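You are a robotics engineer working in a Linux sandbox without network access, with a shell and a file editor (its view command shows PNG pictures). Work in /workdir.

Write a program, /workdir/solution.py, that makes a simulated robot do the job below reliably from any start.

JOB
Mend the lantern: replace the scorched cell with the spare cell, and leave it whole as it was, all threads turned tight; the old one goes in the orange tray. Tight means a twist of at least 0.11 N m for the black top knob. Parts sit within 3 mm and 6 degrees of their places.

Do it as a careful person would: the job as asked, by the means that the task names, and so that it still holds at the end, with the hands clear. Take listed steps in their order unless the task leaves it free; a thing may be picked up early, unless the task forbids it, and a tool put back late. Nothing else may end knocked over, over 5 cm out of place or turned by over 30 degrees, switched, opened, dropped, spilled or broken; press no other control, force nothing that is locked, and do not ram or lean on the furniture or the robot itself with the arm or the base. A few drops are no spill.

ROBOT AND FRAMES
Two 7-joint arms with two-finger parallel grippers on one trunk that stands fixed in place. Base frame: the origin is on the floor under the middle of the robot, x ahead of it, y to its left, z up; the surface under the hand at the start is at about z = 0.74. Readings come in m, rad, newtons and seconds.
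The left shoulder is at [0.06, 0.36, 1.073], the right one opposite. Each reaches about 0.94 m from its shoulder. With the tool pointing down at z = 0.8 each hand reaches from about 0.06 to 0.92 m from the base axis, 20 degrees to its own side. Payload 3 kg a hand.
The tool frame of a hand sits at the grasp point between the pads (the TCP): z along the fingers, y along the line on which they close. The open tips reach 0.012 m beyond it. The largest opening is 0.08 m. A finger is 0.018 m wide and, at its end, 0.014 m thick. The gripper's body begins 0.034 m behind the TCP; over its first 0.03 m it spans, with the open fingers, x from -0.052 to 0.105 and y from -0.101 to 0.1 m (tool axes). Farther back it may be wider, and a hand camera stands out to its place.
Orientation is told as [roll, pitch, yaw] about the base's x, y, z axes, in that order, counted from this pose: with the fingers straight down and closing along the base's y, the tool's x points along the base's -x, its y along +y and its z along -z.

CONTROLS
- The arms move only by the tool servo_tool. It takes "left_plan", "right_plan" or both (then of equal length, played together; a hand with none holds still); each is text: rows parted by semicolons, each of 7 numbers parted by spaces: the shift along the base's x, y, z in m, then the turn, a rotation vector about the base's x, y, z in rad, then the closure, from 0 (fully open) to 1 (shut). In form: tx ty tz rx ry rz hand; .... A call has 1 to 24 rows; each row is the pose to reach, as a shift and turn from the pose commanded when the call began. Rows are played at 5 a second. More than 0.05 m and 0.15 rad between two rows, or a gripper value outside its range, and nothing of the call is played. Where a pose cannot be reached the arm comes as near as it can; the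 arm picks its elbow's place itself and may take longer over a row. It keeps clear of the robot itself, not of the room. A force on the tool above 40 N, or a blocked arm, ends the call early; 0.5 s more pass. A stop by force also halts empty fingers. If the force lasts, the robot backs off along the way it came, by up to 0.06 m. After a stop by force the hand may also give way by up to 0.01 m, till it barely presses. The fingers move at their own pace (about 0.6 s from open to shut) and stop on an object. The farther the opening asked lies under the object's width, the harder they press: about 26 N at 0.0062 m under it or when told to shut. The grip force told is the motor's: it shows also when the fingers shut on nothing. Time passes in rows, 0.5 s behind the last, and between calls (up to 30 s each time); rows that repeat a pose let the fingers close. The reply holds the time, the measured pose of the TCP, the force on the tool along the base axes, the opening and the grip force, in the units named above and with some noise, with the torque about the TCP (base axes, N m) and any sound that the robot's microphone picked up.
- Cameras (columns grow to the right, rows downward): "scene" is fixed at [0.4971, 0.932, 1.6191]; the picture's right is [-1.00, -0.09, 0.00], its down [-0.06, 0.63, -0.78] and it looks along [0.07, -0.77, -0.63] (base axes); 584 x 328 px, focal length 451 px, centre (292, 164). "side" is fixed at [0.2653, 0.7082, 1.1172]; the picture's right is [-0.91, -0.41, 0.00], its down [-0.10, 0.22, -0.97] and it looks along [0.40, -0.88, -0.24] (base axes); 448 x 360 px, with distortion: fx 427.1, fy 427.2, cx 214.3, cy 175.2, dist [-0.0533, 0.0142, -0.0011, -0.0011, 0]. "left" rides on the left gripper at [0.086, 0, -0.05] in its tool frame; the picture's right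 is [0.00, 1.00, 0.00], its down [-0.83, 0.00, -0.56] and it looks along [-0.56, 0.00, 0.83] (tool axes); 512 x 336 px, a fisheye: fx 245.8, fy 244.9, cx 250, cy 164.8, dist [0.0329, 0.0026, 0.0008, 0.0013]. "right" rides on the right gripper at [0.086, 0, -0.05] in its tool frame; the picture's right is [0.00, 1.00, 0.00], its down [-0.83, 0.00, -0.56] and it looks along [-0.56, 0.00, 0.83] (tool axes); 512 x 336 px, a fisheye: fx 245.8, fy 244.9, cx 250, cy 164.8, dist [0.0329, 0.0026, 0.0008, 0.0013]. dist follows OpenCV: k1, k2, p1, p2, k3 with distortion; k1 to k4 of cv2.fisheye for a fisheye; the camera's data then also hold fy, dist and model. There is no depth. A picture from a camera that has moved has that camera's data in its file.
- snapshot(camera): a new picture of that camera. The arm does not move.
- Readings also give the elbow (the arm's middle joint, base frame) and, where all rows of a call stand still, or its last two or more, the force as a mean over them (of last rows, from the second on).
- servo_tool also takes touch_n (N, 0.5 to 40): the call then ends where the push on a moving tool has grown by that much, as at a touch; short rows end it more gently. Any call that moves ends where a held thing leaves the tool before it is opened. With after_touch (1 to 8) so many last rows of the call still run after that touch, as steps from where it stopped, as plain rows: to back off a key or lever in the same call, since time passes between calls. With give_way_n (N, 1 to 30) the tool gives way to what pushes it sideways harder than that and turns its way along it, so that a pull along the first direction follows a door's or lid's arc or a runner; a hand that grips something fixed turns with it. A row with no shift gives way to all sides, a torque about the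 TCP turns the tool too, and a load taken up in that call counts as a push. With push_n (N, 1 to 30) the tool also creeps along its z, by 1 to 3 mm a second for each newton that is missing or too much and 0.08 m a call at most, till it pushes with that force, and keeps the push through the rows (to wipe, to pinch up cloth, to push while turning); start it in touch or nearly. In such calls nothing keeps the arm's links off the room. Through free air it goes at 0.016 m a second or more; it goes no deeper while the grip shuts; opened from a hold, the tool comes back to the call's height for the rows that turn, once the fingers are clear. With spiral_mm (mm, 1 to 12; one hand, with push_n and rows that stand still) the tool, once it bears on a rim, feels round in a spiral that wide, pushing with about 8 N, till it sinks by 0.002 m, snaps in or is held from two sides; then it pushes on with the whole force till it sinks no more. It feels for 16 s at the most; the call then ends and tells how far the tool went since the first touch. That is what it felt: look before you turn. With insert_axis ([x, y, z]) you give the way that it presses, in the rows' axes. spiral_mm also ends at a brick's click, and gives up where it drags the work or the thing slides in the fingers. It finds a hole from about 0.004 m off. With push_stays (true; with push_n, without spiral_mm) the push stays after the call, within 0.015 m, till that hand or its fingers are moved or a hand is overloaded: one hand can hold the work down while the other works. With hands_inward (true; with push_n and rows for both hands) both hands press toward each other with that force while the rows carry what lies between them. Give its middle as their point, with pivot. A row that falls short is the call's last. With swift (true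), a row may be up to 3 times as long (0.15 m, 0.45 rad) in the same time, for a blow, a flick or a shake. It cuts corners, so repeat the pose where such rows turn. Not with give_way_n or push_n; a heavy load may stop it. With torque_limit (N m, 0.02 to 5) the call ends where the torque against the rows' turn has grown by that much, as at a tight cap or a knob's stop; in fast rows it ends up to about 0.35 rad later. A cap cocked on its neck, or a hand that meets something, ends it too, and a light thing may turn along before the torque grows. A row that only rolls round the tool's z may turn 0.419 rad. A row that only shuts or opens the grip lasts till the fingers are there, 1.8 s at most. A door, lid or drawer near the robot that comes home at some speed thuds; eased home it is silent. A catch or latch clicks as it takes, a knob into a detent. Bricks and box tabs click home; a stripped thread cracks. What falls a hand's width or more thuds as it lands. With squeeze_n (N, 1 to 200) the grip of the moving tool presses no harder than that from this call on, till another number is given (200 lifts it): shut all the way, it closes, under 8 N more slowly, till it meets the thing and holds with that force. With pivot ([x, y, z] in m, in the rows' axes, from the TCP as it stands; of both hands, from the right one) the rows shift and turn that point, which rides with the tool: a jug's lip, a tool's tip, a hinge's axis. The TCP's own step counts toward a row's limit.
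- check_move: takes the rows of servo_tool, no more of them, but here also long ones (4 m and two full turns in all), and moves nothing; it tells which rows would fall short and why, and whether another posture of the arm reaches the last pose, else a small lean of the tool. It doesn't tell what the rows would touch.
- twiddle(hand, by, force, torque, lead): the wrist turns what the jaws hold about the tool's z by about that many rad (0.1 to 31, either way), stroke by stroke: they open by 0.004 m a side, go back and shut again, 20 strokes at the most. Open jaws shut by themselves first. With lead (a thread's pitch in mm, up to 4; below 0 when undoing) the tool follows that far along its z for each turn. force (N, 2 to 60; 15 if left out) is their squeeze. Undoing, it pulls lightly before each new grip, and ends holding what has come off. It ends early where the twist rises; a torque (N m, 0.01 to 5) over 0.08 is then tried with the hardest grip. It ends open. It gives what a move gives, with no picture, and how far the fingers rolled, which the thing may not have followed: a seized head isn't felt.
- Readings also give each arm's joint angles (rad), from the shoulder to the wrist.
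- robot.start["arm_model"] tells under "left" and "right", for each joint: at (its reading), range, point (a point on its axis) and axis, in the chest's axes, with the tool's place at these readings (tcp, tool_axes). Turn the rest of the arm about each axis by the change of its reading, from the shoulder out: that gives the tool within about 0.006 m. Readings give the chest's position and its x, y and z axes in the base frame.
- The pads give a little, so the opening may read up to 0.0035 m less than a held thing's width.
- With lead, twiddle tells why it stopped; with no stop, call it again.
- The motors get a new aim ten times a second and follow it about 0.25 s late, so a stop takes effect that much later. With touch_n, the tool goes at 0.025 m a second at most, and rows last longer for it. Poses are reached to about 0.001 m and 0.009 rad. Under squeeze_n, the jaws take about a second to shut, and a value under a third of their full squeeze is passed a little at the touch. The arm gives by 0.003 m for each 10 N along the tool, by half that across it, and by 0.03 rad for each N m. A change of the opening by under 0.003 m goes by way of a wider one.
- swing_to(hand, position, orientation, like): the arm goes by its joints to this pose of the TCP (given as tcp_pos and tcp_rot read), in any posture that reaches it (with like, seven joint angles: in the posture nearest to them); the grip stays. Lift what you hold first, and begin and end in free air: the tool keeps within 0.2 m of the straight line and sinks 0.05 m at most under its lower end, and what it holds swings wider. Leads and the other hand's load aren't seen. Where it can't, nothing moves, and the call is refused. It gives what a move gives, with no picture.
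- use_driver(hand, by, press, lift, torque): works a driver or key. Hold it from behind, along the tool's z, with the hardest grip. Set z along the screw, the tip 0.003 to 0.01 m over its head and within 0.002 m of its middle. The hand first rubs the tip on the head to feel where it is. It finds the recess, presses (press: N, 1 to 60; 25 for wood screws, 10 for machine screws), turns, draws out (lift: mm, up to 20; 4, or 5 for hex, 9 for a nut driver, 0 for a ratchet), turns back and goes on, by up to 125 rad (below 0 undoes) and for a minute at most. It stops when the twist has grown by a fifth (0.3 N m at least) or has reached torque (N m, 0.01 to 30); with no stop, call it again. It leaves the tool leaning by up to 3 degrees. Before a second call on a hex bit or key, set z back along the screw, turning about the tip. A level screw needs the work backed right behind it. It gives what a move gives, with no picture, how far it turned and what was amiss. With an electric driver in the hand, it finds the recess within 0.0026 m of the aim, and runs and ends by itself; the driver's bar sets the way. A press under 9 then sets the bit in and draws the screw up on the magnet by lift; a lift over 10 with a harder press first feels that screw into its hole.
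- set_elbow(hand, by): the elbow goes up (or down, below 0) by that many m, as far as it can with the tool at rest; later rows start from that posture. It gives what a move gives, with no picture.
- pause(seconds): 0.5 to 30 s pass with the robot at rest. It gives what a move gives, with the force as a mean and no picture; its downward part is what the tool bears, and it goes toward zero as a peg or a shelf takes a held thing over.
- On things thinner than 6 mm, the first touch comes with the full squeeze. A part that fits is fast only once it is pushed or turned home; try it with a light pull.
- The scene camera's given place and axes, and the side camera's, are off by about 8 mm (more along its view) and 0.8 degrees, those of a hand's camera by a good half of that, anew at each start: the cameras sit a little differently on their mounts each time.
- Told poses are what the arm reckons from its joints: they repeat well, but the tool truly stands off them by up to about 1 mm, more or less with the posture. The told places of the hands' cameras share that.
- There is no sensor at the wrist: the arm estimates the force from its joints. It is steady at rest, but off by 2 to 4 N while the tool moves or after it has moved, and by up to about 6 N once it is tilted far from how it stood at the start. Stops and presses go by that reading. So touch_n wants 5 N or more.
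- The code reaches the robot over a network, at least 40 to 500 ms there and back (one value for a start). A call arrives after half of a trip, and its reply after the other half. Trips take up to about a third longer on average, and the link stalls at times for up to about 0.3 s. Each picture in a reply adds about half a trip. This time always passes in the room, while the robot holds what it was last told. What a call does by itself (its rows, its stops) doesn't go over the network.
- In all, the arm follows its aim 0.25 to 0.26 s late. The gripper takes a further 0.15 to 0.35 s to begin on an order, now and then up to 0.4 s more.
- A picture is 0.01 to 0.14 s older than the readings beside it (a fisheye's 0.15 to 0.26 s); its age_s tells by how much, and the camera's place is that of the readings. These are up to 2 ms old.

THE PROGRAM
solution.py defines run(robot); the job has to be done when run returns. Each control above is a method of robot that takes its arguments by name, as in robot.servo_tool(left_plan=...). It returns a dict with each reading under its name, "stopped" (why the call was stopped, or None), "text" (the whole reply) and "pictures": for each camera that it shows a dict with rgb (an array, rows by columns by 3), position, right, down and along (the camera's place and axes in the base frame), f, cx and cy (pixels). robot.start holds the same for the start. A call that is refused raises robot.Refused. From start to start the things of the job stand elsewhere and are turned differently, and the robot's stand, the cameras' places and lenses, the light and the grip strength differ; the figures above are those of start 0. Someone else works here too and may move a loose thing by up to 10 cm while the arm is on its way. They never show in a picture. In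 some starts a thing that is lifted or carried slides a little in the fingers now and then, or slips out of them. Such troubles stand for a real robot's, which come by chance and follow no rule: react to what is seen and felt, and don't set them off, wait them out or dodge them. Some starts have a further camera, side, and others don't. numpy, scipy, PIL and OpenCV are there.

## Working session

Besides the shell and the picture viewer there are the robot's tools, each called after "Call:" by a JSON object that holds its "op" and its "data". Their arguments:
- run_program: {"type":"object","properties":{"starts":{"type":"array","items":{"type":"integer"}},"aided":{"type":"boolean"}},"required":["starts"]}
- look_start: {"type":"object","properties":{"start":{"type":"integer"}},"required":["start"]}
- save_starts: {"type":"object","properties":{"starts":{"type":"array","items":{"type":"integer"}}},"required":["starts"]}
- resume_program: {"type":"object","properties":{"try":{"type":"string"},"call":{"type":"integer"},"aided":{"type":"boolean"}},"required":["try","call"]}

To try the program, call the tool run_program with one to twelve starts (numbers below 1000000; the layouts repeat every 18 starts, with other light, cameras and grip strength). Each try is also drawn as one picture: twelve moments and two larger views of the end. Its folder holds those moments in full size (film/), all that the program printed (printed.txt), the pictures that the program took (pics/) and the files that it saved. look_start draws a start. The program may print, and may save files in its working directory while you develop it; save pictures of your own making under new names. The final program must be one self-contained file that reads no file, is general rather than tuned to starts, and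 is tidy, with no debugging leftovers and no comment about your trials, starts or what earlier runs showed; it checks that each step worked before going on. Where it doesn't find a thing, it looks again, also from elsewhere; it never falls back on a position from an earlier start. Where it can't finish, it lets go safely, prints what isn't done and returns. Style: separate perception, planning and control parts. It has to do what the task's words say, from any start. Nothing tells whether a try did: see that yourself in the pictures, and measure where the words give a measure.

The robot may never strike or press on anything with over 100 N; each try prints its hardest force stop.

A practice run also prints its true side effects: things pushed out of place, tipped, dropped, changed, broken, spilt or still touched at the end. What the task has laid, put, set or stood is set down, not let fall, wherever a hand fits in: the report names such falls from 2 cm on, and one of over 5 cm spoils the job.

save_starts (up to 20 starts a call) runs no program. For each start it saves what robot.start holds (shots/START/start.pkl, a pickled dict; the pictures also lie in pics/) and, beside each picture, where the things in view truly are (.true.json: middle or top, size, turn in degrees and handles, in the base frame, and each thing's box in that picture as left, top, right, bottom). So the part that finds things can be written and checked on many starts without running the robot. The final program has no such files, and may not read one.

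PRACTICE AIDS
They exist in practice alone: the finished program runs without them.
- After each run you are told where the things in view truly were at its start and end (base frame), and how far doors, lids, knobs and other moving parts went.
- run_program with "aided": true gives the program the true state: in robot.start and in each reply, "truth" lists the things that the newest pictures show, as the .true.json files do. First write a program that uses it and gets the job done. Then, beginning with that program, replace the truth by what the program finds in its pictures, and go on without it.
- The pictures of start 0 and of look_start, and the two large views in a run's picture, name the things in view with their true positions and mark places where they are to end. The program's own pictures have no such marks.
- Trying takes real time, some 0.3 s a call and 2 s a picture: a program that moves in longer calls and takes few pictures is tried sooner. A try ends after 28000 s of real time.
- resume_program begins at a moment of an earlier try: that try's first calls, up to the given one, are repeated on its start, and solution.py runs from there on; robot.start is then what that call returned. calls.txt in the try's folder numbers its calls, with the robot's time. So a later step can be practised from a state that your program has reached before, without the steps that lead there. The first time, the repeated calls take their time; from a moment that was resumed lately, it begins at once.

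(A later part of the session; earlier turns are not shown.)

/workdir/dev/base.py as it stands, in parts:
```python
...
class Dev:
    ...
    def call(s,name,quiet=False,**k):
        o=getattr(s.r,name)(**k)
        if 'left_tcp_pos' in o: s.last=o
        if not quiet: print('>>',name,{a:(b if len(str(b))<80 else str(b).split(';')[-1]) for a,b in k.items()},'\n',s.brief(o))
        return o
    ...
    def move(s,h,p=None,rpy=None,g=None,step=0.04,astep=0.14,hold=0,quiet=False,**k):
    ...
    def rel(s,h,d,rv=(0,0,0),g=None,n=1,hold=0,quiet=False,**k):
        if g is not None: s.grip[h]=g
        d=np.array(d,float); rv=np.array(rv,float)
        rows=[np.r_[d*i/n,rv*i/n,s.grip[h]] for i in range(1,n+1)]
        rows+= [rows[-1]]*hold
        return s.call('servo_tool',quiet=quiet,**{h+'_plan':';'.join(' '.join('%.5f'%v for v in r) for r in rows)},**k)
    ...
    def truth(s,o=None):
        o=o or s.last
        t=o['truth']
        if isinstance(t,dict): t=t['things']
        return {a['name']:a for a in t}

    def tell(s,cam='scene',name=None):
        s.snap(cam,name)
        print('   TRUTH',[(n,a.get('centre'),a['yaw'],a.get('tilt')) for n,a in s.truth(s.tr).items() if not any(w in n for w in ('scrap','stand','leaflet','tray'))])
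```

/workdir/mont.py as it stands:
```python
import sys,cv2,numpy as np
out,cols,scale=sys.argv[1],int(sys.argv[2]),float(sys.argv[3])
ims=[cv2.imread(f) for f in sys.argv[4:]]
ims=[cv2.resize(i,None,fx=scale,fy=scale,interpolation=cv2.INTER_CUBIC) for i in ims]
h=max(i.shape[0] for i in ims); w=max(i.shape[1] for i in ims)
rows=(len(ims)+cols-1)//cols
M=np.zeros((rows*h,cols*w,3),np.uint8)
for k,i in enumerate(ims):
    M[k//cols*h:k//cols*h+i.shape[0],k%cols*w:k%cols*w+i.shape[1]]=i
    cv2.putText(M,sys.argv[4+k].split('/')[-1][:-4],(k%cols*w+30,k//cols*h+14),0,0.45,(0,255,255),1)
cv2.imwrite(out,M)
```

Call:
{"op": "run_program", "data": {"starts": [5], "aided": true}}

```text
start 5: the program ran to its end; ended at 21 s after 15 calls; force stops 0; side effects: none; picture: runs/003_start5/film.png
truly, at the start (base frame, m): green lantern foot middle [0.724, -0.094, 0.806], turned -141.0 degrees; spare cell middle [0.748, -0.474, 0.772], turned 117.0 degrees; lantern hood middle [0.704, -0.11, 0.809], turned -141.0 degrees; black top knob middle [0.704, -0.11, 0.874], turned -141.0 degrees; scrap top [0.83, 0.074, 0.744], turned -90.0 degrees; orange tray middle [0.83, 0.074, 0.754], turned -90.0 degrees; spare cell stand middle [0.73, -0.376, 0.752], turned -90.0 degrees; lantern leaflet middle [0.938, -0.276, 0.873], turned -95.0 degrees
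truly, at the end (base frame, m): green lantern foot middle [0.724, -0.093, 0.806], turned -141.0 degrees; spare cell middle [0.748, -0.474, 0.772], turned 117.0 degrees; lantern hood middle [0.704, -0.11, 0.809], turned -141.0 degrees; black top knob middle [0.704, -0.11, 0.874], turned -81.0 degrees; scrap top [0.83, 0.074, 0.744], turned -90.0 degrees; orange tray middle [0.83, 0.074, 0.754], turned -90.0 degrees; lantern leaflet middle [0.938, -0.276, 0.873], turned -95.0 degrees; spare cell stand middle [0.73, -0.376, 0.752], turned -90.0 degrees
, 0.809], -141.0, 0), ('black top knob', [0.703, -0.109, 0.874], -140.0, 0)]
>> servo_tool {'right_plan': '0.00000 0.00000 0.00000 0.00000 0.00000 0.00000 1.00000', 'push_n': 20} 
 t: 12.1 | r_tcp_pos: [0.7045, -0.1103, 0.8785] | r_tcp_rot: [0.0, -0.005, -0.003] | r_wrist_force: [-6.0, -7.6, 19.6] | r_mean force: [-4.92, -6.32, 14.77] | r_ft_torque: [-0.03, 0.24, 0.09] | r_width: 0.0276 | r_finger_force: 27.7 | right joints allow a turn about the tool's z of: [2.094, -4.538]
   TRUTH [('green lantern foot', [0.724, -0.094, 0.806], -141.0, 0), ('spare cell', [0.748, -0.474, 0.772], 117.0, 0), ('lantern hood', [0.704, -0.11, 0.809], -141.0, 0), ('black top knob', [0.704, -0.11, 0.874], -140.0, 0)]
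>> servo_tool {'right_plan': '0.00000 0.00000 0.00000 0.00000 0.00000 0.50000 1.00000', 'push_n': 20} 
 t: 15.0 | r_tcp_pos: [0.7047, -0.1099, 0.8784] | r_tcp_rot: [-0.003, -0.012, 0.497] | r_wrist_force: [-6.6, -5.3, 19.7] | r_ft_torque: [-0.21, -0.1, 0.1] | r_width: 0.0276 | r_finger_force: 27.6 | right joints allow a turn about the tool's z of: [2.618, -4.014]
   TRUTH [('green lantern foot', [0.724, -0.094, 0.806], -141.0, 0), ('spare cell', [0.748, -0.474, 0.772], 117.0, 0), ('lantern hood', [0.704, -0.11, 0.809], -141.0, 0), ('black top knob', [0.704, -0.11, 0.874], -111.0, 0)]
>> servo_tool {'right_plan': '0.00000 0.00000 0.00000 0.00000 0.00000 0.50000 1.00000', 'push_n': 20} 
 t: 18.0 | r_tcp_pos: [0.7047, -0.1096, 0.8783] | r_tcp_rot: [-0.003, -0.009, 1.002] | r_wrist_force: [-7.7, -6.0, 20.4] | r_ft_torque: [0.07, -0.23, 0.04] | r_width: 0.0276 | r_finger_force: 27.7 | right joints allow a turn about the tool's z of: [3.142, -3.491]
   TRUTH [('green lantern foot', [0.724, -0.093, 0.806], -141.0, 0), ('spare cell', [0.748, -0.474, 0.772], 117.0, 0), ('lantern hood', [0.704, -0.11, 0.809], -141.0, 0), ('black top knob', [0.704, -0.11, 0.874], -81.0, 0)]
>> servo_tool {'right_plan': '0.00000 0.00000 0.00000 0.00000 0.00000 0.00000 0.40000'} 
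 t: 20.4 | r_tcp_pos: [0.7046, -0.1096, 0.8783] | r_tcp_rot: [-0.003, -0.009, 1.002] | r_wrist_force: [-0.9, -1.2, -0.9] | r_mean force: [-1.09, -1.4, -0.71] | r_ft_torque: [0.19, -0.28, 0.07] | r_width: 0.0476 | r_finger_force: 0.0 | right joints allow a turn about the tool's z of: [3.142, -3.491]
   TRUTH [('green lantern foot', [0.724, -0.093, 0.806], -141.0, 0), ('spare cell', [0.748, -0.474, 0.772], 117.0, 0), ('lantern hood', [0.704, -0.11, 0.809], -141.0, 0), ('black top knob', [0.704, -0.11, 0.874], -81.0, 0)]
```

```bash
cd /workdir; R=$(ls -d runs/* | tail -1); cat $R/printed.txt; cat $R/calls.txt
```

```text
>> servo_tool {'left_plan': '-0.13100 0.21670 0.00530 0.00000 -0.00200 -0.00200 0.00000'} 
 t: 2.0 | r_tcp_pos: [0.629, -0.3005, 1.1461] | r_tcp_rot: [0.0, 0.002, -0.002] | r_wrist_force: [0.1, 0.0, -0.1] | r_ft_torque: [-0.17, -0.04, 0.06] | r_width: 0.08 | r_finger_force: 0.0 | left joints allow a turn about the tool's z of: [4.538, -2.094]
>> servo_tool {'right_plan': '0.07500 0.19050 -0.21210 -0.00000 -0.00200 0.00200 0.40000'} 
 t: 5.0 | r_tcp_pos: [0.7038, -0.1112, 0.9348] | r_tcp_rot: [0.0, 0.0, -0.002] | r_wrist_force: [0.8, -0.5, -0.1] | r_ft_torque: [-0.03, 0.05, 0.04] | r_width: 0.0481 | r_finger_force: 0.0 | right joints allow a turn about the tool's z of: [2.094, -4.363]
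>> servo_tool {'right_plan': '0.00020 0.00120 -0.05580 0.00000 0.00000 0.00200 0.40000'} 
 t: 7.1 | r_tcp_pos: [0.7041, -0.1095, 0.8785] | r_tcp_rot: [0.0, 0.0, 0.0] | r_wrist_force: [1.3, -1.8, 0.2] | r_ft_torque: [0.12, 0.07, 0.06] | r_width: 0.0481 | r_finger_force: 0.1 | right joints allow a turn about the tool's z of: [2.094, -4.538]
>> servo_tool {'right_plan': '-0.00010 -0.00050 0.00050 0.00000 0.00000 0.00000 0.40000'} 
 t: 7.9 | r_tcp_pos: [0.7041, -0.1095, 0.8785] | r_tcp_rot: [0.0, 0.0, -0.002] | r_wrist_force: [1.3, -1.7, 0.0] | r_ft_torque: [0.12, 0.08, 0.03] | r_width: 0.0481 | r_finger_force: 0.0 | right joints allow a turn about the tool's z of: [2.094, -4.538]
   TRUTH [('green lantern foot', [0.724, -0.094, 0.806], -141.0, 0), ('spare cell', [0.748, -0.474, 0.772], 117.0, 0), ('lantern hood', [0.704, -0.11, 0.809], -141.0, 0), ('black top knob', [0.704, -0.11, 0.874], -141.0, 0)]
>> servo_tool {'right_plan': '0.00000 0.00000 0.00000 0.00000 0.00000 0.00000 1.00000'} 
 t: 10.5 | r_tcp_pos: [0.7041, -0.1098, 0.8789] | r_tcp_rot: [-0.002, 0.0, -0.002] | r_wrist_force: [1.1, -2.7, 0.3] | r_mean force: [1.0, -2.26, 0.07] | r_ft_torque: [0.1, 0.13, 0.08] | r_width: 0.0276 | r_finger_force: 27.7 | right joints allow a turn about the tool's z of: [2.094, -4.538]
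   TRUTH [('green lantern foot', [0.724, -0.093, 0.806], -141.0, 0), ('spare cell', [0.748, -0.474, 0.772], 117.0, 0), ('lantern hood', [0.704, -0.11, 0.809], -141.0, 0), ('black top knob', [0.703, -0.109, 0.874], -140.0, 0)]
>> servo_tool {'right_plan': '0.00000 0.00000 0.00000 0.00000 0.00000 0.00000 1.00000', 'push_n': 20} 
 t: 12.1 | r_tcp_pos: [0.7045, -0.1103, 0.8785] | r_tcp_rot: [0.0, -0.005, -0.003] | r_wrist_force: [-6.0, -7.6, 19.6] | r_mean force: [-4.92, -6.32, 14.77] | r_ft_torque: [-0.03, 0.24, 0.09] | r_width: 0.0276 | r_finger_force: 27.7 | right joints allow a turn about the tool's z of: [2.094, -4.538]
   TRUTH [('green lantern foot', [0.724, -0.094, 0.806], -141.0, 0), ('spare cell', [0.748, -0.474, 0.772], 117.0, 0), ('lantern hood', [0.704, -0.11, 0.809], -141.0, 0), ('black top knob', [0.704, -0.11, 0.874], -140.0, 0)]
>> servo_tool {'right_plan': '0.00000 0.00000 0.00000 0.00000 0.00000 0.50000 1.00000', 'push_n': 20} 
 t: 15.0 | r_tcp_pos: [0.7047, -0.1099, 0.8784] | r_tcp_rot: [-0.003, -0.012, 0.497] | r_wrist_force: [-6.6, -5.3, 19.7] | r_ft_torque: [-0.21, -0.1, 0.1] | r_width: 0.0276 | r_finger_force: 27.6 | right joints allow a turn about the tool's z of: [2.618, -4.014]
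   TRUTH [('green lantern foot', [0.724, -0.094, 0.806], -141.0, 0), ('spare cell', [0.748, -0.474, 0.772], 117.0, 0), ('lantern hood', [0.704, -0.11, 0.809], -141.0, 0), ('black top knob', [0.704, -0.11, 0.874], -111.0, 0)]
>> servo_tool {'right_plan': '0.00000 0.00000 0.00000 0.00000 0.00000 0.50000 1.00000', 'push_n': 20} 
 t: 18.0 | r_tcp_pos: [0.7047, -0.1096, 0.8783] | r_tcp_rot: [-0.003, -0.009, 1.002] | r_wrist_force: [-7.7, -6.0, 20.4] | r_ft_torque: [0.07, -0.23, 0.04] | r_width: 0.0276 | r_finger_force: 27.7 | right joints allow a turn about the tool's z of: [3.142, -3.491]
   TRUTH [('green lantern foot', [0.724, -0.093, 0.806], -141.0, 0), ('spare cell', [0.748, -0.474, 0.772], 117.0, 0), ('lantern hood', [0.704, -0.11, 0.809], -141.0, 0), ('black top knob', [0.704, -0.11, 0.874], -81.0, 0)]
>> servo_tool {'right_plan': '0.00000 0.00000 0.00000 0.00000 0.00000 0.00000 0.40000'} 
 t: 20.4 | r_tcp_pos: [0.7046, -0.1096, 0.8783] | r_tcp_rot: [-0.003, -0.009, 1.002] | r_wrist_force: [-0.9, -1.2, -0.9] | r_mean force: [-1.09, -1.4, -0.71] | r_ft_torque: [0.19, -0.28, 0.07] | r_width: 0.0476 | r_finger_force: 0.0 | right joints allow a turn about the tool's z of: [3.142, -3.491]
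   TRUTH [('green lantern foot', [0.724, -0.093, 0.806], -141.0, 0), ('spare cell', [0.748, -0.474, 0.772], 117.0, 0), ('lantern hood', [0.704, -0.11, 0.809], -141.0, 0), ('black top knob', [0.704, -0.11, 0.874], -81.0, 0)]
1 2.0 s servo_tool
2 5.0 s servo_tool
3 7.1 s servo_tool
4 7.9 s servo_tool
5 8.1 s snapshot
6 10.5 s servo_tool
7 10.7 s snapshot
8 12.1 s servo_tool
9 12.3 s snapshot
10 15.0 s servo_tool
11 15.2 s snapshot
12 18.0 s servo_tool
13 18.2 s snapshot
14 20.4 s servo_tool
15 20.6 s snapshot
```

```bash
cd /workdir; cat > dev/e3.py <<'E'
def run(robot):
    d=Dev(robot)
    d.rel('right',[0,0,0],[0,0,-1.0],n=4)
    for i in range(8):
        o=d.call('twiddle',hand='right',by=-6.28,force=15,lead=-1.0)
        d.tell('right')
        if o['right_finger_force']>3: break
    print({k:v for k,v in o.items() if k not in ('text','truth')})
E
cat dev/base.py dev/e3.py > solution.py
```

```text
(no output)
```

Call:
{"op": "resume_program", "data": {"try": "003_start5", "call": 15, "aided": true}}

```text
start 5: the program ran to its end; ended at 217 s after 13 calls; force stops 0; side effects: ln knob is still touched; picture: runs/004_start5/film.png
truly, at the start (base frame, m): green lantern foot middle [0.724, -0.094, 0.806], turned -141.0 degrees; spare cell middle [0.748, -0.474, 0.772], turned 117.0 degrees; lantern hood middle [0.704, -0.11, 0.809], turned -141.0 degrees; black top knob middle [0.704, -0.11, 0.874], turned -141.0 degrees; scrap top [0.83, 0.074, 0.744], turned -90.0 degrees; orange tray middle [0.83, 0.074, 0.754], turned -90.0 degrees; spare cell stand middle [0.73, -0.376, 0.752], turned -90.0 degrees; lantern leaflet middle [0.938, -0.276, 0.873], turned -95.0 degrees
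truly, at the end (base frame, m): green lantern foot middle [0.717, -0.091, 0.806], turned -128.0 degrees; spare cell middle [0.748, -0.474, 0.772], turned 117.0 degrees; lantern hood middle [0.701, -0.111, 0.809], turned -134.0 degrees; black top knob middle [0.701, -0.112, 0.886], turned -77.0 degrees; scrap top [0.83, 0.074, 0.744], turned -90.0 degrees; orange tray middle [0.83, 0.074, 0.754], turned -90.0 degrees; lantern leaflet middle [0.938, -0.276, 0.873], turned -95.0 degrees; spare cell stand middle [0.73, -0.376, 0.752], turned -90.0 degrees
1, 0.878] | r_tcp_rot: [0.007, -0.005, -3.131] | r_wrist_force: [-0.2, -0.7, -0.9] | r_mean force: [-0.33, -0.68, -0.92] | r_ft_torque: [-0.05, -0.11, 0.06] | r_width: 0.0442 | r_finger_force: 0.0 | fingers rolled: -6.283 | strokes: 3
   TRUTH [('green lantern foot', [0.719, -0.092, 0.806], -129.0, 0), ('spare cell', [0.748, -0.474, 0.772], 117.0, 0), ('lantern hood', [0.702, -0.111, 0.809], -135.0, 0), ('black top knob', [0.702, -0.112, 0.878], -79.0, 0)]
>> twiddle {'hand': 'right', 'by': -6.28, 'force': 15, 'lead': -1.0} 
 t: 184.9 | r_tcp_pos: [0.7016, -0.1122, 0.8788] | r_tcp_rot: [0.014, -0.004, -3.128] | r_wrist_force: [0.5, 0.4, -0.3] | r_mean force: [0.44, 0.47, -0.32] | r_ft_torque: [-0.14, 0.02, 0.08] | r_width: 0.0442 | r_finger_force: 0.0 | fingers rolled: -6.283 | strokes: 3
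   TRUTH [('green lantern foot', [0.718, -0.091, 0.806], -129.0, 0), ('spare cell', [0.748, -0.474, 0.772], 117.0, 0), ('lantern hood', [0.701, -0.111, 0.809], -135.0, 0), ('black top knob', [0.702, -0.111, 0.879], -78.0, 0)]
>> twiddle {'hand': 'right', 'by': -6.28, 'force': 15, 'lead': -1.0} 
 t: 216.9 | r_tcp_pos: [0.7011, -0.1122, 0.8844] | r_tcp_rot: [0.028, 0.009, -3.126] | r_wrist_force: [1.7, 0.5, -1.4] | r_ft_torque: [-0.09, 0.04, -0.17] | r_width: 0.0281 | r_finger_force: 13.3 | fingers rolled: -6.283 | strokes: 3 | stopped: it has come off its thread and is still held
   TRUTH [('green lantern foot', [0.717, -0.091, 0.806], -128.0, 0), ('spare cell', [0.748, -0.474, 0.772], 117.0, 0), ('lantern hood', [0.701, -0.111, 0.809], -134.0, 0), ('black top knob', [0.701, -0.112, 0.886], -77.0, 1)]
{'stopped': 'it has come off its thread and is still held', 't': 216.9, 'left_tcp_pos': [0.5001, 0.3501, 1.0995], 'left_tcp_rot': [0.002, 0.0, 0.002], 'left_wrist_force': [-0.8, 0.5, -1.0], 'left_ft_torque': [-0.2, -0.01, 0.07], 'left_width': 0.08, 'left_finger_force': 0.0, 'left_joint angles': [0.126, -0.349, -0.094, 2.365, -0.037, 1.126, 0.054], 'left_elbow': [0.0309, 0.371, 1.3982], 'right_tcp_pos': [0.7011, -0.1122, 0.8844], 'right_tcp_rot': [0.028, 0.009, -3.126], 'right_wrist_force': [1.7, 0.5, -1.4], 'right_ft_torque': [-0.09, 0.04, -0.17], 'right_width': 0.0281, 'right_finger_force': 13.3, 'right_joint angles': [-0.094, 0.728, 0.567, 1.62, -0.496, 0.939, -2.498], 'right_elbow': [0.325, -0.3409, 1.2622], 'chest position': [-0.0001, 0.0002, 1.073], 'chest axes': [[1.0, 0.0, 0.0], [0.0, 1.0, 0.0], [0.0, 0.0, 1.0]], 'fingers rolled': -6.283, 'strokes': 3, 'pictures': {}}
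```

```bash
cd /workdir; R=$(ls -d runs/* | tail -1); echo $R; head -c 5000 $R/printed.txt; tail -5 $R/calls.txt
```

```text
runs/004_start5
>> servo_tool {'right_plan': '0.00000 0.00000 0.00000 0.00000 0.00000 -1.00000 0.40500'} 
 t: 22.1 | r_tcp_pos: [0.7054, -0.1099, 0.8763] | r_tcp_rot: [0.005, -0.007, 0.007] | r_wrist_force: [-3.1, -4.4, 18.6] | r_ft_torque: [0.18, -0.07, 0.1] | r_width: 0.0476 | r_finger_force: 0.1 | right joints allow a turn about the tool's z of: [2.094, -4.538]
>> twiddle {'hand': 'right', 'by': -6.28, 'force': 15, 'lead': -1.0} 
 t: 47.9 | r_tcp_pos: [0.704, -0.1105, 0.8775] | r_tcp_rot: [-0.002, 0.004, -3.136] | r_wrist_force: [0.6, -1.5, 0.3] | r_mean force: [0.44, -1.55, 0.38] | r_ft_torque: [0.11, -0.02, -0.06] | r_width: 0.0444 | r_finger_force: 0.0 | fingers rolled: -6.283 | strokes: 3
   TRUTH [('green lantern foot', [0.724, -0.094, 0.806], -141.0, 0), ('spare cell', [0.748, -0.474, 0.772], 117.0, 0), ('lantern hood', [0.703, -0.109, 0.809], -146.0, 0), ('black top knob', [0.704, -0.11, 0.875], -80.0, 0)]
>> twiddle {'hand': 'right', 'by': -6.28, 'force': 15, 'lead': -1.0} 
 t: 82.5 | r_tcp_pos: [0.7037, -0.1106, 0.8777] | r_tcp_rot: [-0.007, -0.002, -3.14] | r_wrist_force: [1.3, -0.7, 0.5] | r_mean force: [1.26, -0.81, 0.55] | r_ft_torque: [0.02, 0.18, -0.03] | r_width: 0.0444 | r_finger_force: 0.1 | fingers rolled: -6.283 | strokes: 3
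   TRUTH [('green lantern foot', [0.723, -0.093, 0.806], -138.0, 0), ('spare cell', [0.748, -0.474, 0.772], 117.0, 0), ('lantern hood', [0.703, -0.109, 0.809], -144.0, 0), ('black top knob', [0.703, -0.11, 0.876], -80.0, 0)]
>> twiddle {'hand': 'right', 'by': -6.28, 'force': 15, 'lead': -1.0} 
 t: 116.9 | r_tcp_pos: [0.7028, -0.1117, 0.878] | r_tcp_rot: [-0.004, -0.005, -3.138] | r_wrist_force: [0.8, -1.1, -0.8] | r_mean force: [0.74, -1.11, -0.97] | r_ft_torque: [0.01, -0.09, 0.03] | r_width: 0.0444 | r_finger_force: 0.0 | fingers rolled: -6.283 | strokes: 3
   TRUTH [('green lantern foot', [0.721, -0.092, 0.806], -132.0, 0), ('spare cell', [0.748, -0.474, 0.772], 117.0, 0), ('lantern hood', [0.703, -0.111, 0.809], -137.0, 0), ('black top knob', [0.703, -0.111, 0.877], -80.0, 0)]
>> twiddle {'hand': 'right', 'by': -6.28, 'force': 15, 'lead': -1.0} 
 t: 151.1 | r_tcp_pos: [0.702, -0.1121, 0.878] | r_tcp_rot: [0.007, -0.005, -3.131] | r_wrist_force: [-0.2, -0.7, -0.9] | r_mean force: [-0.33, -0.68, -0.92] | r_ft_torque: [-0.05, -0.11, 0.06] | r_width: 0.0442 | r_finger_force: 0.0 | fingers rolled: -6.283 | strokes: 3
   TRUTH [('green lantern foot', [0.719, -0.092, 0.806], -129.0, 0), ('spare cell', [0.748, -0.474, 0.772], 117.0, 0), ('lantern hood', [0.702, -0.111, 0.809], -135.0, 0), ('black top knob', [0.702, -0.112, 0.878], -79.0, 0)]
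>> twiddle {'hand': 'right', 'by': -6.28, 'force': 15, 'lead': -1.0} 
 t: 184.9 | r_tcp_pos: [0.7016, -0.1122, 0.8788] | r_tcp_rot: [0.014, -0.004, -3.128] | r_wrist_force: [0.5, 0.4, -0.3] | r_mean force: [0.44, 0.47, -0.32] | r_ft_torque: [-0.14, 0.02, 0.08] | r_width: 0.0442 | r_finger_force: 0.0 | fingers rolled: -6.283 | strokes: 3
   TRUTH [('green lantern foot', [0.718, -0.091, 0.806], -129.0, 0), ('spare cell', [0.748, -0.474, 0.772], 117.0, 0), ('lantern hood', [0.701, -0.111, 0.809], -135.0, 0), ('black top knob', [0.702, -0.111, 0.879], -78.0, 0)]
>> twiddle {'hand': 'right', 'by': -6.28, 'force': 15, 'lead': -1.0} 
 t: 216.9 | r_tcp_pos: [0.7011, -0.1122, 0.8844] | r_tcp_rot: [0.028, 0.009, -3.126] | r_wrist_force: [1.7, 0.5, -1.4] | r_ft_torque: [-0.09, 0.04, -0.17] | r_width: 0.0281 | r_finger_force: 13.3 | fingers rolled: -6.283 | strokes: 3 | stopped: it has come off its thread and is still held
   TRUTH [('green lantern foot', [0.717, -0.091, 0.806], -128.0, 0), ('spare cell', [0.748, -0.474, 0.772], 117.0, 0), ('lantern hood', [0.701, -0.111, 0.809], -134.0, 0), ('black top knob', [0.701, -0.112, 0.886], -77.0, 1)]
{'stopped': 'it has come off its thread and is still held', 't': 216.9, 'left_tcp_pos': [0.5001, 0.3501, 1.0995], 'left_tcp_rot': [0.002, 0.0, 0.002], 'left_wrist_force': [-0.8, 0.5, -1.0], 'left_ft_torque': [-0.2, -0.01, 0.07], 'left_width': 0.08, 'left_finger_force': 0.0, 'left_joint angles': [0.126, -0.349, -0.094, 2.365, -0.037, 1.126, 0.054], 'left_elbow': [0.0309, 0.371, 1.3982], 'right_tcp_pos': [0.7011, -0.1122, 0.8844], 'right_tcp_rot': [0.028, 0.009, -3.126], 'right_wrist_force': [1.7, 0.5, -1.4], 'right_ft_torque': [-0.09, 0.04, -0.17], 'right_width': 0.0281, 'right_finger_force': 13.3, 'right_joint angles': [-0.094, 0.728, 0.567,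 1.62, -0.496, 0.939, -2.498], 'right_elbow': [0.325, -0.3409, 1.2622], 'chest position': [-0.0001, 0.0002, 1.073], 'chest axes': [[1.0, 0.0, 0.0], [0.0, 1.0, 0.0], [0.0, 0.0, 1.0]], 'fingers rolled': -6.283, 'strokes': 3, 'pictures': {}}
24 151.3 s snapshot
25 184.9 s twiddle
26 185.1 s snapshot
27 216.9 s twiddle
28 217.1 s snapshot
```

```bash
cd /workdir; cat > dev/e4.py <<'E'
def run(robot):
    d=Dev(robot)
    d.grip['right']=1
    d.rel('right',[0,0,0.03],n=3)
    d.move('right',None,[0,0,-1.6])
    d.move('right',[0.701,-0.112,0.93],[0,0,0])
    d.tell('right','knobheld')
    d.move('right',[0.60,-0.30,0.93],[0,0,0])
    d.move('right',[0.60,-0.30,0.765],[0,0,0])
    d.move('right',[0.60,-0.30,0.745],[0,0,0],step=0.003,touch_n=5)
    d.rel('right',[0,0,0],g=0.4)
    d.move('right',[0.60,-0.30,0.80],[0,0,0])
    d.tell('right','knobdown')
    d.move('right',[0.62,-0.30,0.93],[0,0,0],g=0)
    d.move('right',[0.701,-0.111,0.93],[0,0,0],g=0)
    d.tell('right','hood')
    d.move('right',[0.701,-0.111,0.85],[0,0,0],g=0,step=0.02)
    d.tell('right','hood2')
    d.rel('right',[0,0,0],g=1)
    d.tell('right','hood3')
    d.rel('right',[0,0,0.02],n=10)
    d.tell('right','hood4')
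    d.rel('right',[0,0,0.125],n=16)
    d.tell('right','hood5')
    d.move('right',[0.58,-0.20,0.99],[0,0,0])
    d.move('right',[0.58,-0.20,0.845],[0,0,0])
    d.move('right',[0.58,-0.20,0.825],[0,0,0],step=0.003,touch_n=5)
    d.rel('right',[0,0,0],g=0)
    d.move('right',[0.58,-0.20,0.93],[0,0,0])
    d.move('right',[0.701,-0.111,0.93],[0,0,0],g=0)
    d.tell('right','led')
    d.move('right',[0.65,-0.111,0.90],[0,0,0],g=0)
    d.tell('right','led2')
    d.move('right',[0.69,-0.111,0.90],[0,-0.6,0],g=0)
    d.tell('right','led3')
    d.move('right',[0.701,-0.111,0.93],[0,0,0],g=0)
    print(d.truth(d.tr))
E
cat dev/base.py dev/e4.py > solution.py
```

```text
(no output)
```

Call:
{"op": "resume_program", "data": {"try": "004_start5", "call": 28, "aided": true}}

```text
start 5: the program crashed; ended at 1293 s after 995 calls; force stops 0; side effects: ln knob is still touched; picture: runs/005_start5/film.png
truly, at the start (base frame, m): green lantern foot middle [0.724, -0.094, 0.806], turned -141.0 degrees; spare cell middle [0.748, -0.474, 0.772], turned 117.0 degrees; lantern hood middle [0.704, -0.11, 0.809], turned -141.0 degrees; black top knob middle [0.704, -0.11, 0.874], turned -141.0 degrees; scrap top [0.83, 0.074, 0.744], turned -90.0 degrees; orange tray middle [0.83, 0.074, 0.754], turned -90.0 degrees; spare cell stand middle [0.73, -0.376, 0.752], turned -90.0 degrees; lantern leaflet middle [0.938, -0.276, 0.873], turned -95.0 degrees
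truly, at the end (base frame, m): green lantern foot middle [0.717, -0.091, 0.806], turned -128.0 degrees; spare cell middle [0.748, -0.474, 0.772], turned 117.0 degrees; white lamp deck middle [0.701, -0.112, 0.836], turned -128.0 degrees; lantern hood middle [0.701, -0.111, 0.809], turned -134.0 degrees; black top knob middle [0.657, -0.206, 0.869], turned 13.0 degrees; scrap top [0.83, 0.074, 0.744], turned -90.0 degrees; spare cell stand middle [0.73, -0.376, 0.752], turned -90.0 degrees; lantern leaflet middle [0.938, -0.276, 0.873], turned -95.0 degrees; orange tray middle [0.83, 0.074, 0.754], turned -90.0 degrees
 runpy>", line 203, in _run_module_as_main
  File "<frozen runpy>", line 88, in _run_code
  File "solution.py", line 68, in run
    d.move('right',[0.60,-0.30,0.745],[0,0,0],step=0.003,touch_n=5)
    ~~~~~~^^^^^^^^^^^^^^^^^^^^^^^^^^^^^^^^^^^^^^^^^^^^^^^^^^^^^^^^^
  File "solution.py", line 32, in move
    return s.move(h,p0+d,Rot.from_rotvec(rv)*r0,g,step,astep,hold,quiet,**k)
           ~~~~~~^^^^^^^^^^^^^^^^^^^^^^^^^^^^^^^^^^^^^^^^^^^^^^^^^^^^^^^^^^^
  File "solution.py", line 32, in move
    return s.move(h,p0+d,Rot.from_rotvec(rv)*r0,g,step,astep,hold,quiet,**k)
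           ~~~~~~^^^^^^^^^^^^^^^^^^^^^^^^^^^^^^^^^^^^^^^^^^^^^^^^^^^^^^^^^^^
  File "solution.py", line 32, in move
    return s.move(h,p0+d,Rot.from_rotvec(rv)*r0,g,step,astep,hold,quiet,**k)
           ~~~~~~^^^^^^^^^^^^^^^^^^^^^^^^^^^^^^^^^^^^^^^^^^^^^^^^^^^^^^^^^^^
  [Previous line repeated 985 more times]
  File "solution.py", line 30, in move
    s.move(h,p0+d*f,Rot.from_rotvec(rv*f)*r0,g,step,astep,0,quiet,**k)
    ~~~~~~^^^^^^^^^^^^^^^^^^^^^^^^^^^^^^^^^^^^^^^^^^^^^^^^^^^^^^^^^^^^
  File "solution.py", line 35, in move
    return s.call('servo_tool',quiet=quiet,**{h+'_plan':';'.join(' '.join('%.5f'%v for v in r) for r in rows)},**k)
           ~~~~~~^^^^^^^^^^^^^^^^^^^^^^^^^^^^^^^^^^^^^^^^^^^^^^^^^^^^^^^^^^^^^^^^^^^^^^^^^^^^^^^^^^^^^^^^^^^^^^^^^^
  File "solution.py", line 12, in call
    o=getattr(s.r,name)(**k)
    return self._answer()
           ~~~~~~~~~~~~^^
    got = json.load(f)
    return loads(fp.read(),
        cls=cls, object_hook=object_hook,
        parse_float=parse_float, parse_int=parse_int,
        parse_constant=parse_constant, object_pairs_hook=object_pairs_hook, **kw)
    return _default_decoder.decode(s)
           ~~~~~~~~~~~~~~~~~~~~~~~^^^
    obj, end = self.raw_decode(s, idx=_w(s, 0).end())
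               ~~~~~~~~~~~~~~~^^^^^^^^^^^^^^^^^^^^^^^
RecursionError: maximum recursion depth exceeded
```

```bash
cd /workdir; R=$(ls -d runs/* | tail -1); echo $R; sed 's/| right joints allow.*//' $R/printed.txt | head -c 9000 ; tail -1 $R/calls.txt; python3 mont.py v/a.png 3 1.2 $R/{knobheld,knobdown,hood,hood2,hood4,hood5,led,led2,led3}_right.png
```

```text
runs/005_start5
>> servo_tool {'right_plan': '0.00000 0.00000 0.03000 0.00000 0.00000 0.00000 1.00000'} 
 t: 218.4 | r_tcp_pos: [0.7013, -0.1127, 0.9141] | r_tcp_rot: [0.028, 0.009, -3.126] | r_wrist_force: [1.2, -1.6, -0.6] | r_ft_torque: [0.06, 0.02, -0.1] | r_width: 0.0276 | r_finger_force: 26.9 
>> servo_tool {'right_plan': '0.00000 0.00000 0.00000 0.01503 0.02878 1.52601 1.00000'} 
 t: 221.6 | r_tcp_pos: [0.7021, -0.1121, 0.9144] | r_tcp_rot: [0.0, -0.002, -1.667] | r_wrist_force: [0.9, -1.5, 0.2] | r_ft_torque: [0.11, -0.09, 0.1] | r_width: 0.0276 | r_finger_force: 27.0 | right hand out of reach, approached as far as the arm can: row 11 (row 11: joint 7 at its end (1 is at the shoulder); short by 0.0 m and 0.07 rad) 
>> servo_tool {'right_plan': '-0.00110 0.00010 0.01560 0.00167 0.00151 1.66700 1.00000'} 
 t: 222.5 | r_tcp_pos: [0.7017, -0.1123, 0.9142] | r_tcp_rot: [0.0, -0.002, -1.658] | r_wrist_force: [0.5, -1.1, 0.1] | r_ft_torque: [0.19, -0.03, 0.15] | r_width: 0.0276 | r_finger_force: 26.9 | right hand out of reach, approached as far as the arm can: row 1 (row 1: joint 7 at its end (1 is at the shoulder); short by 0.001 m and 0.14 rad) 
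   TRUTH [('green lantern foot', [0.717, -0.091, 0.806], -128.0, 0), ('spare cell', [0.748, -0.474, 0.772], 117.0, 0), ('lantern hood', [0.701, -0.111, 0.809], -134.0, 0), ('black top knob', [0.702, -0.112, 0.916], 8.0, 1)]
>> servo_tool {'right_plan': '-0.10170 -0.18770 0.01580 0.00166 0.00152 1.65800 1.00000'} 
 t: 223.7 | r_tcp_pos: [0.7018, -0.1123, 0.9142] | r_tcp_rot: [0.0, -0.002, -1.658] | r_wrist_force: [0.3, -0.7, 0.1] | r_ft_torque: [0.14, -0.06, 0.15] | r_width: 0.0276 | r_finger_force: 26.8 | right hand out of reach, approached as far as the arm can: row 1 (row 1: joint 7 at its end (1 is at the shoulder); short by 0.018 m and 0.14 rad) 
>> servo_tool {'right_plan': '-0.10180 -0.18770 -0.14920 0.00166 0.00152 1.65800 1.00000'} 
 t: 224.6 | r_tcp_pos: [0.7018, -0.1123, 0.9142] | r_tcp_rot: [0.0, -0.002, -1.658] | r_wrist_force: [0.2, -0.8, 0.1] | r_ft_torque: [0.15, -0.07, 0.14] | r_width: 0.0276 | r_finger_force: 27.1 | right hand out of reach, approached as far as the arm can: row 1 (row 1: joint 7 at its end (1 is at the shoulder); short by 0.022 m and 0.14 rad) 
>> servo_tool {'right_plan': '-0.02658 -0.04901 -0.04418 0.00043 0.00040 0.43290 1.00000', 'touch_n': 5} 
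 t: 225.7 | r_tcp_pos: [0.7001, -0.1139, 0.9127] | r_tcp_rot: [0.0, -0.002, -1.658] | r_wrist_force: [0.4, -0.4, 0.1] | r_ft_torque: [0.1, 0.08, 0.13] | r_width: 0.0276 | r_finger_force: 27.3 | right hand out of reach, approached as far as the arm can: row 2 (row 2: joint 7 at its end (1 is at the shoulder); short by 0.004 m and 0.035 rad) 
>> servo_tool {'right_plan': '-0.02643 -0.04913 -0.04427 0.00044 0.00040 0.43771 1.00000', 'touch_n': 5} 
 t: 226.7 | r_tcp_pos: [0.7, -0.1138, 0.9125] | r_tcp_rot: [0.0, -0.002, -1.658] | r_wrist_force: [0.1, -0.2, -0.5] | r_ft_torque: [-0.05, -0.01, 0.03] | r_width: 0.0276 | r_finger_force: 27.0 | right hand out of reach, approached as far as the arm can: row 2 (row 2: joint 7 at its end (1 is at the shoulder); short by 0.005 m and 0.035 rad) 
>> servo_tool {'right_plan': '-0.02640 -0.04916 -0.04422 0.00044 0.00040 0.43771 1.00000', 'touch_n': 5} 
 t: 227.8 | r_tcp_pos: [0.6999, -0.1148, 0.9129] | r_tcp_rot: [0.0, 0.0, -1.658] | r_wrist_force: [0.5, 0.1, -0.8] | r_ft_torque: [-0.01, -0.06, -0.03] | r_width: 0.0276 | r_finger_force: 27.2 | right hand out of reach, approached as far as the arm can: row 2 (row 2: joint 7 at its end (1 is at the shoulder); short by 0.005 m and 0.035 rad) 
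>> servo_tool {'right_plan': '-0.02637 -0.04889 -0.04433 -0.00000 -0.00000 0.43771 1.00000', 'touch_n': 5} 
 t: 228.9 | r_tcp_pos: [0.6991, -0.1149, 0.9119] | r_tcp_rot: [0.0, -0.002, -1.658] | r_wrist_force: [1.0, -0.6, -0.3] | r_ft_torque: [0.03, -0.07, 0.0] | r_width: 0.0276 | r_finger_force: 26.6 | right hand out of reach, approached as far as the arm can: row 2 (row 2: joint 7 at its end (1 is at the shoulder); short by 0.005 m and 0.035 rad) 
>> servo_tool {'right_plan': '-0.02616 -0.04887 -0.04406 0.00044 0.00040 0.43771 1.00000', 'touch_n': 5} 
 t: 229.9 | r_tcp_pos: [0.6992, -0.115, 0.9123] | r_tcp_rot: [0.0, 0.0, -1.658] | r_wrist_force: [0.9, -0.6, -0.3] | r_ft_torque: [-0.12, -0.11, -0.03] | r_width: 0.0276 | r_finger_force: 27.3 | right hand out of reach, approached as far as the arm can: row 2 (row 2: joint 7 at its end (1 is at the shoulder); short by 0.005 m and 0.035 rad) 
>> servo_tool {'right_plan': '-0.02619 -0.04884 -0.04417 -0.00000 -0.00000 0.43771 1.00000', 'touch_n': 5} 
 t: 231.0 | r_tcp_pos: [0.6987, -0.116, 0.9118] | r_tcp_rot: [0.0, -0.002, -1.658] | r_wrist_force: [0.2, -0.8, -0.3] | r_ft_torque: [-0.03, -0.09, -0.02] | r_width: 0.0276 | r_finger_force: 27.3 | right hand out of reach, approached as far as the arm can: row 2 (row 2: joint 7 at its end (1 is at the shoulder); short by 0.005 m and 0.035 rad) 
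>> servo_tool {'right_plan': '-0.02606 -0.04858 -0.04404 0.00044 0.00040 0.43771 1.00000', 'touch_n': 5} 
 t: 232.1 | r_tcp_pos: [0.6986, -0.1165, 0.9118] | r_tcp_rot: [0.002, -0.002, -1.649] | r_wrist_force: [0.9, -0.4, -0.2] | r_ft_torque: [-0.02, 0.0, -0.01] | r_width: 0.0276 | r_finger_force: 27.1 | right hand out of reach, approached as far as the arm can: row 2 (row 2: joint 7 at its end (1 is at the shoulder); short by 0.005 m and 0.035 rad) 
>> servo_tool {'right_plan': '-0.02632 -0.04899 -0.04453 0.00003 0.00085 0.44023 1.00000', 'touch_n': 5} 
 t: 233.3 | r_tcp_pos: [0.6985, -0.1167, 0.9109] | r_tcp_rot: [0.002, -0.002, -1.649] | r_wrist_force: [1.2, -1.0, -1.1] | r_ft_torque: [0.05, 0.08, 0.01] | r_width: 0.0276 | r_finger_force: 27.3 | right hand out of reach, approached as far as the arm can: row 2 (row 2: joint 7 at its end (1 is at the shoulder); short by 0.005 m and 0.035 rad) 
>> servo_tool {'right_plan': '-0.02630 -0.04893 -0.04429 0.00003 0.00085 0.44023 1.00000', 'touch_n': 5} 
 t: 234.4 | r_tcp_pos: [0.6986, -0.1168, 0.9112] | r_tcp_rot: [0.002, 0.0, -1.649] | r_wrist_force: [0.3, -0.6, -0.8] | r_ft_torque: [0.07, -0.07, 0.0] | r_width: 0.0276 | r_finger_force: 27.3 | right hand out of reach, approached as far as the arm can: row 2 (row 2: joint 7 at its end (1 is at the shoulder); short by 0.005 m and 0.035 rad) 
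>> servo_tool {'right_plan': '-0.02632 -0.04891 -0.04437 -0.00041 0.00044 0.44023 1.00000', 'touch_n': 5} 
 t: 235.5 | r_tcp_pos: [0.698, -0.1178, 0.9111] | r_tcp_rot: [0.002, -0.002, -1.649] | r_wrist_force: [0.3, -0.4, -0.7] | r_ft_torque: [-0.01, -0.01, 0.0] | r_width: 0.0276 | r_finger_force: 27.2 | right hand out of reach, approached as far as the arm can: row 2 (row 2: joint 7 at its end (1 is at the shoulder); short by 0.005 m and 0.035 rad) 
>> servo_tool {'right_plan': '-0.02616 -0.04864 -0.04434 0.00003 0.00085 0.44023 1.00000', 'touch_n': 5} 
 t: 236.6 | r_tcp_pos: [0.6972, -0.1182, 0.9104] | r_tcp_rot: [0.002, -0.002, -1.649] | r_wrist_force: [0.0, -0.6, -1.1] | r_ft_torque: [0.07, -0.03, 0.0] | r_width: 0.0276 | r_finger_force: 27.1 | right hand out of reach, approached as far as the arm can: row 2 (row 2: joint 7 at its end (1 is at the shoulder); short by 0.005 m and 0.035 rad) 
>> servo_tool {'right_plan': '-0.02595 -0.04853 -0.04416 0.00003 0.00085 0.44023 1.00000', 'touch_n': 5} 
 t: 237.6 | r_tcp_pos: [0.697, -0.1181, 0.9105] | r_tcp_rot: [0.002, -0.002, -1.649] | r_wrist_force: [-0.1, -0.5, -1.1] | r_ft_torque: [0.02, -0.03, 0.01] | r_width: 0.0276 | r_finger_force: 26.5 | right hand out of reach, approached as far as the arm can: row 2 (row 2: joint 7 at its end (1 is at the shoulder); short by 0.005 m and 0.035 rad) 
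>> servo_tool {'right_plan': '-0.02590 -0.04856 -0.04418 0.00003 0.00085 0.44023 1.00000', 'touch_n': 5} 
 t: 238.7 | r_tcp_pos: [0.6968, -0.1193, 0.9103] | r_tcp_rot: [0.002, -0.002, -1.649] | r_wrist_force: [0.0, -0.6, -1.2] | r_ft_torque: [0.04, -0.01, -0.04] | r_width: 0.0276 | r_finger_force: 27.4 | right hand out of reach, approached as far as the arm can: row 2 (row 2: joint 7 at its end (1 is at the shoulder); short by 0.005 m and 0.035 rad) 
>> servo_tool {'right_plan': '-0.02614 -0.04879 -0.04463 0.00003 0.00086 0.44523 1.00000', 'touch_n': 5} 
 t: 239.8 | r_tcp_pos: [0.6964, -0.1188, 0.9095] | r_tcp_rot: [0.005, -0.002, -1.649] | r_wrist_force: [0.2, -0.8, -0.7] | r_ft_torque: [0.09, -0.08, 0.04] | r_width: 0.0276 | r_finger_force: 26.8 | right hand out of reach, approached as far as the arm can: row 2 (row 2: joint 7 at its end (1 is at the shoulder); short by 0.005 m and 0.035 rad) 
>> servo_tool {'right_plan': '-0.02603 -0.04892 -0.04441 -0.00058 0.00152 0.44523 1.00000', 'touch_n': 5} 
 t: 240.9 | r_tcp_pos: [0.6965, -0.1193, 0.9099] | r_tcp_rot: [0.009, -0.003, -1.649] | r_wrist_force: [1.1, -1.1, -0.8] | r_ft_torque: [0.02, 0.08, 0.01] | r_width: 0.0276 | r_finger_force: 26.6 | right hand out of reach, approached as far as the arm can: row 2 (row 2: joint 7 at its end (1 is at the shoulder);1023 1292.5 s servo_tool[ WARN:0@0.010] global loadsave.cpp:275 findDecoder imread_('runs/005_start5/knobdown_right.png'): can't open/read file: check file path/integrity
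[ WARN:0@0.010] global loadsave.cpp:275 findDecoder imread_('runs/005_start5/hood_right.png'): can't open/read file: check file path/integrity
[ WARN:0@0.010] global loadsave.cpp:275 findDecoder imread_('runs/005_start5/hood2_right.png'): can't open/read file: check file path/integrity
[ WARN:0@0.010] global loadsave.cpp:275 findDecoder imread_('runs/005_start5/hood4_right.png'): can't open/read file: check file path/integrity
[ WARN:0@0.010] global loadsave.cpp:275 findDecoder imread_('runs/005_start5/hood5_right.png'): can't open/read file: check file path/integrity
[ WARN:0@0.010] global loadsave.cpp:275 findDecoder imread_('runs/005_start5/led_right.png'): can't open/read file: check file path/integrity
[ WARN:0@0.010] global loadsave.cpp:275 findDecoder imread_('runs/005_start5/led2_right.png'): can't open/read file: check file path/integrity
[ WARN:0@0.010] global loadsave.cpp:275 findDecoder imread_('runs/005_start5/led3_right.png'): can't open/read file: check file path/integrity
Traceback (most recent call last):
  File "/workdir/mont.py", line 4, in <module>
    ims=[cv2.resize(i,None,fx=scale,fy=scale,interpolation=cv2.INTER_CUBIC) for i in ims]
         ~~~~~~~~~~^^^^^^^^^^^^^^^^^^^^^^^^^^^^^^^^^^^^^^^^^^^^^^^^^^^^^^^^
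cv2.error: OpenCV(4.12.0) /io/opencv/modules/imgproc/src/resize.cpp:4208: error: (-215:Assertion failed) !ssize.empty() in function 'resize'
```

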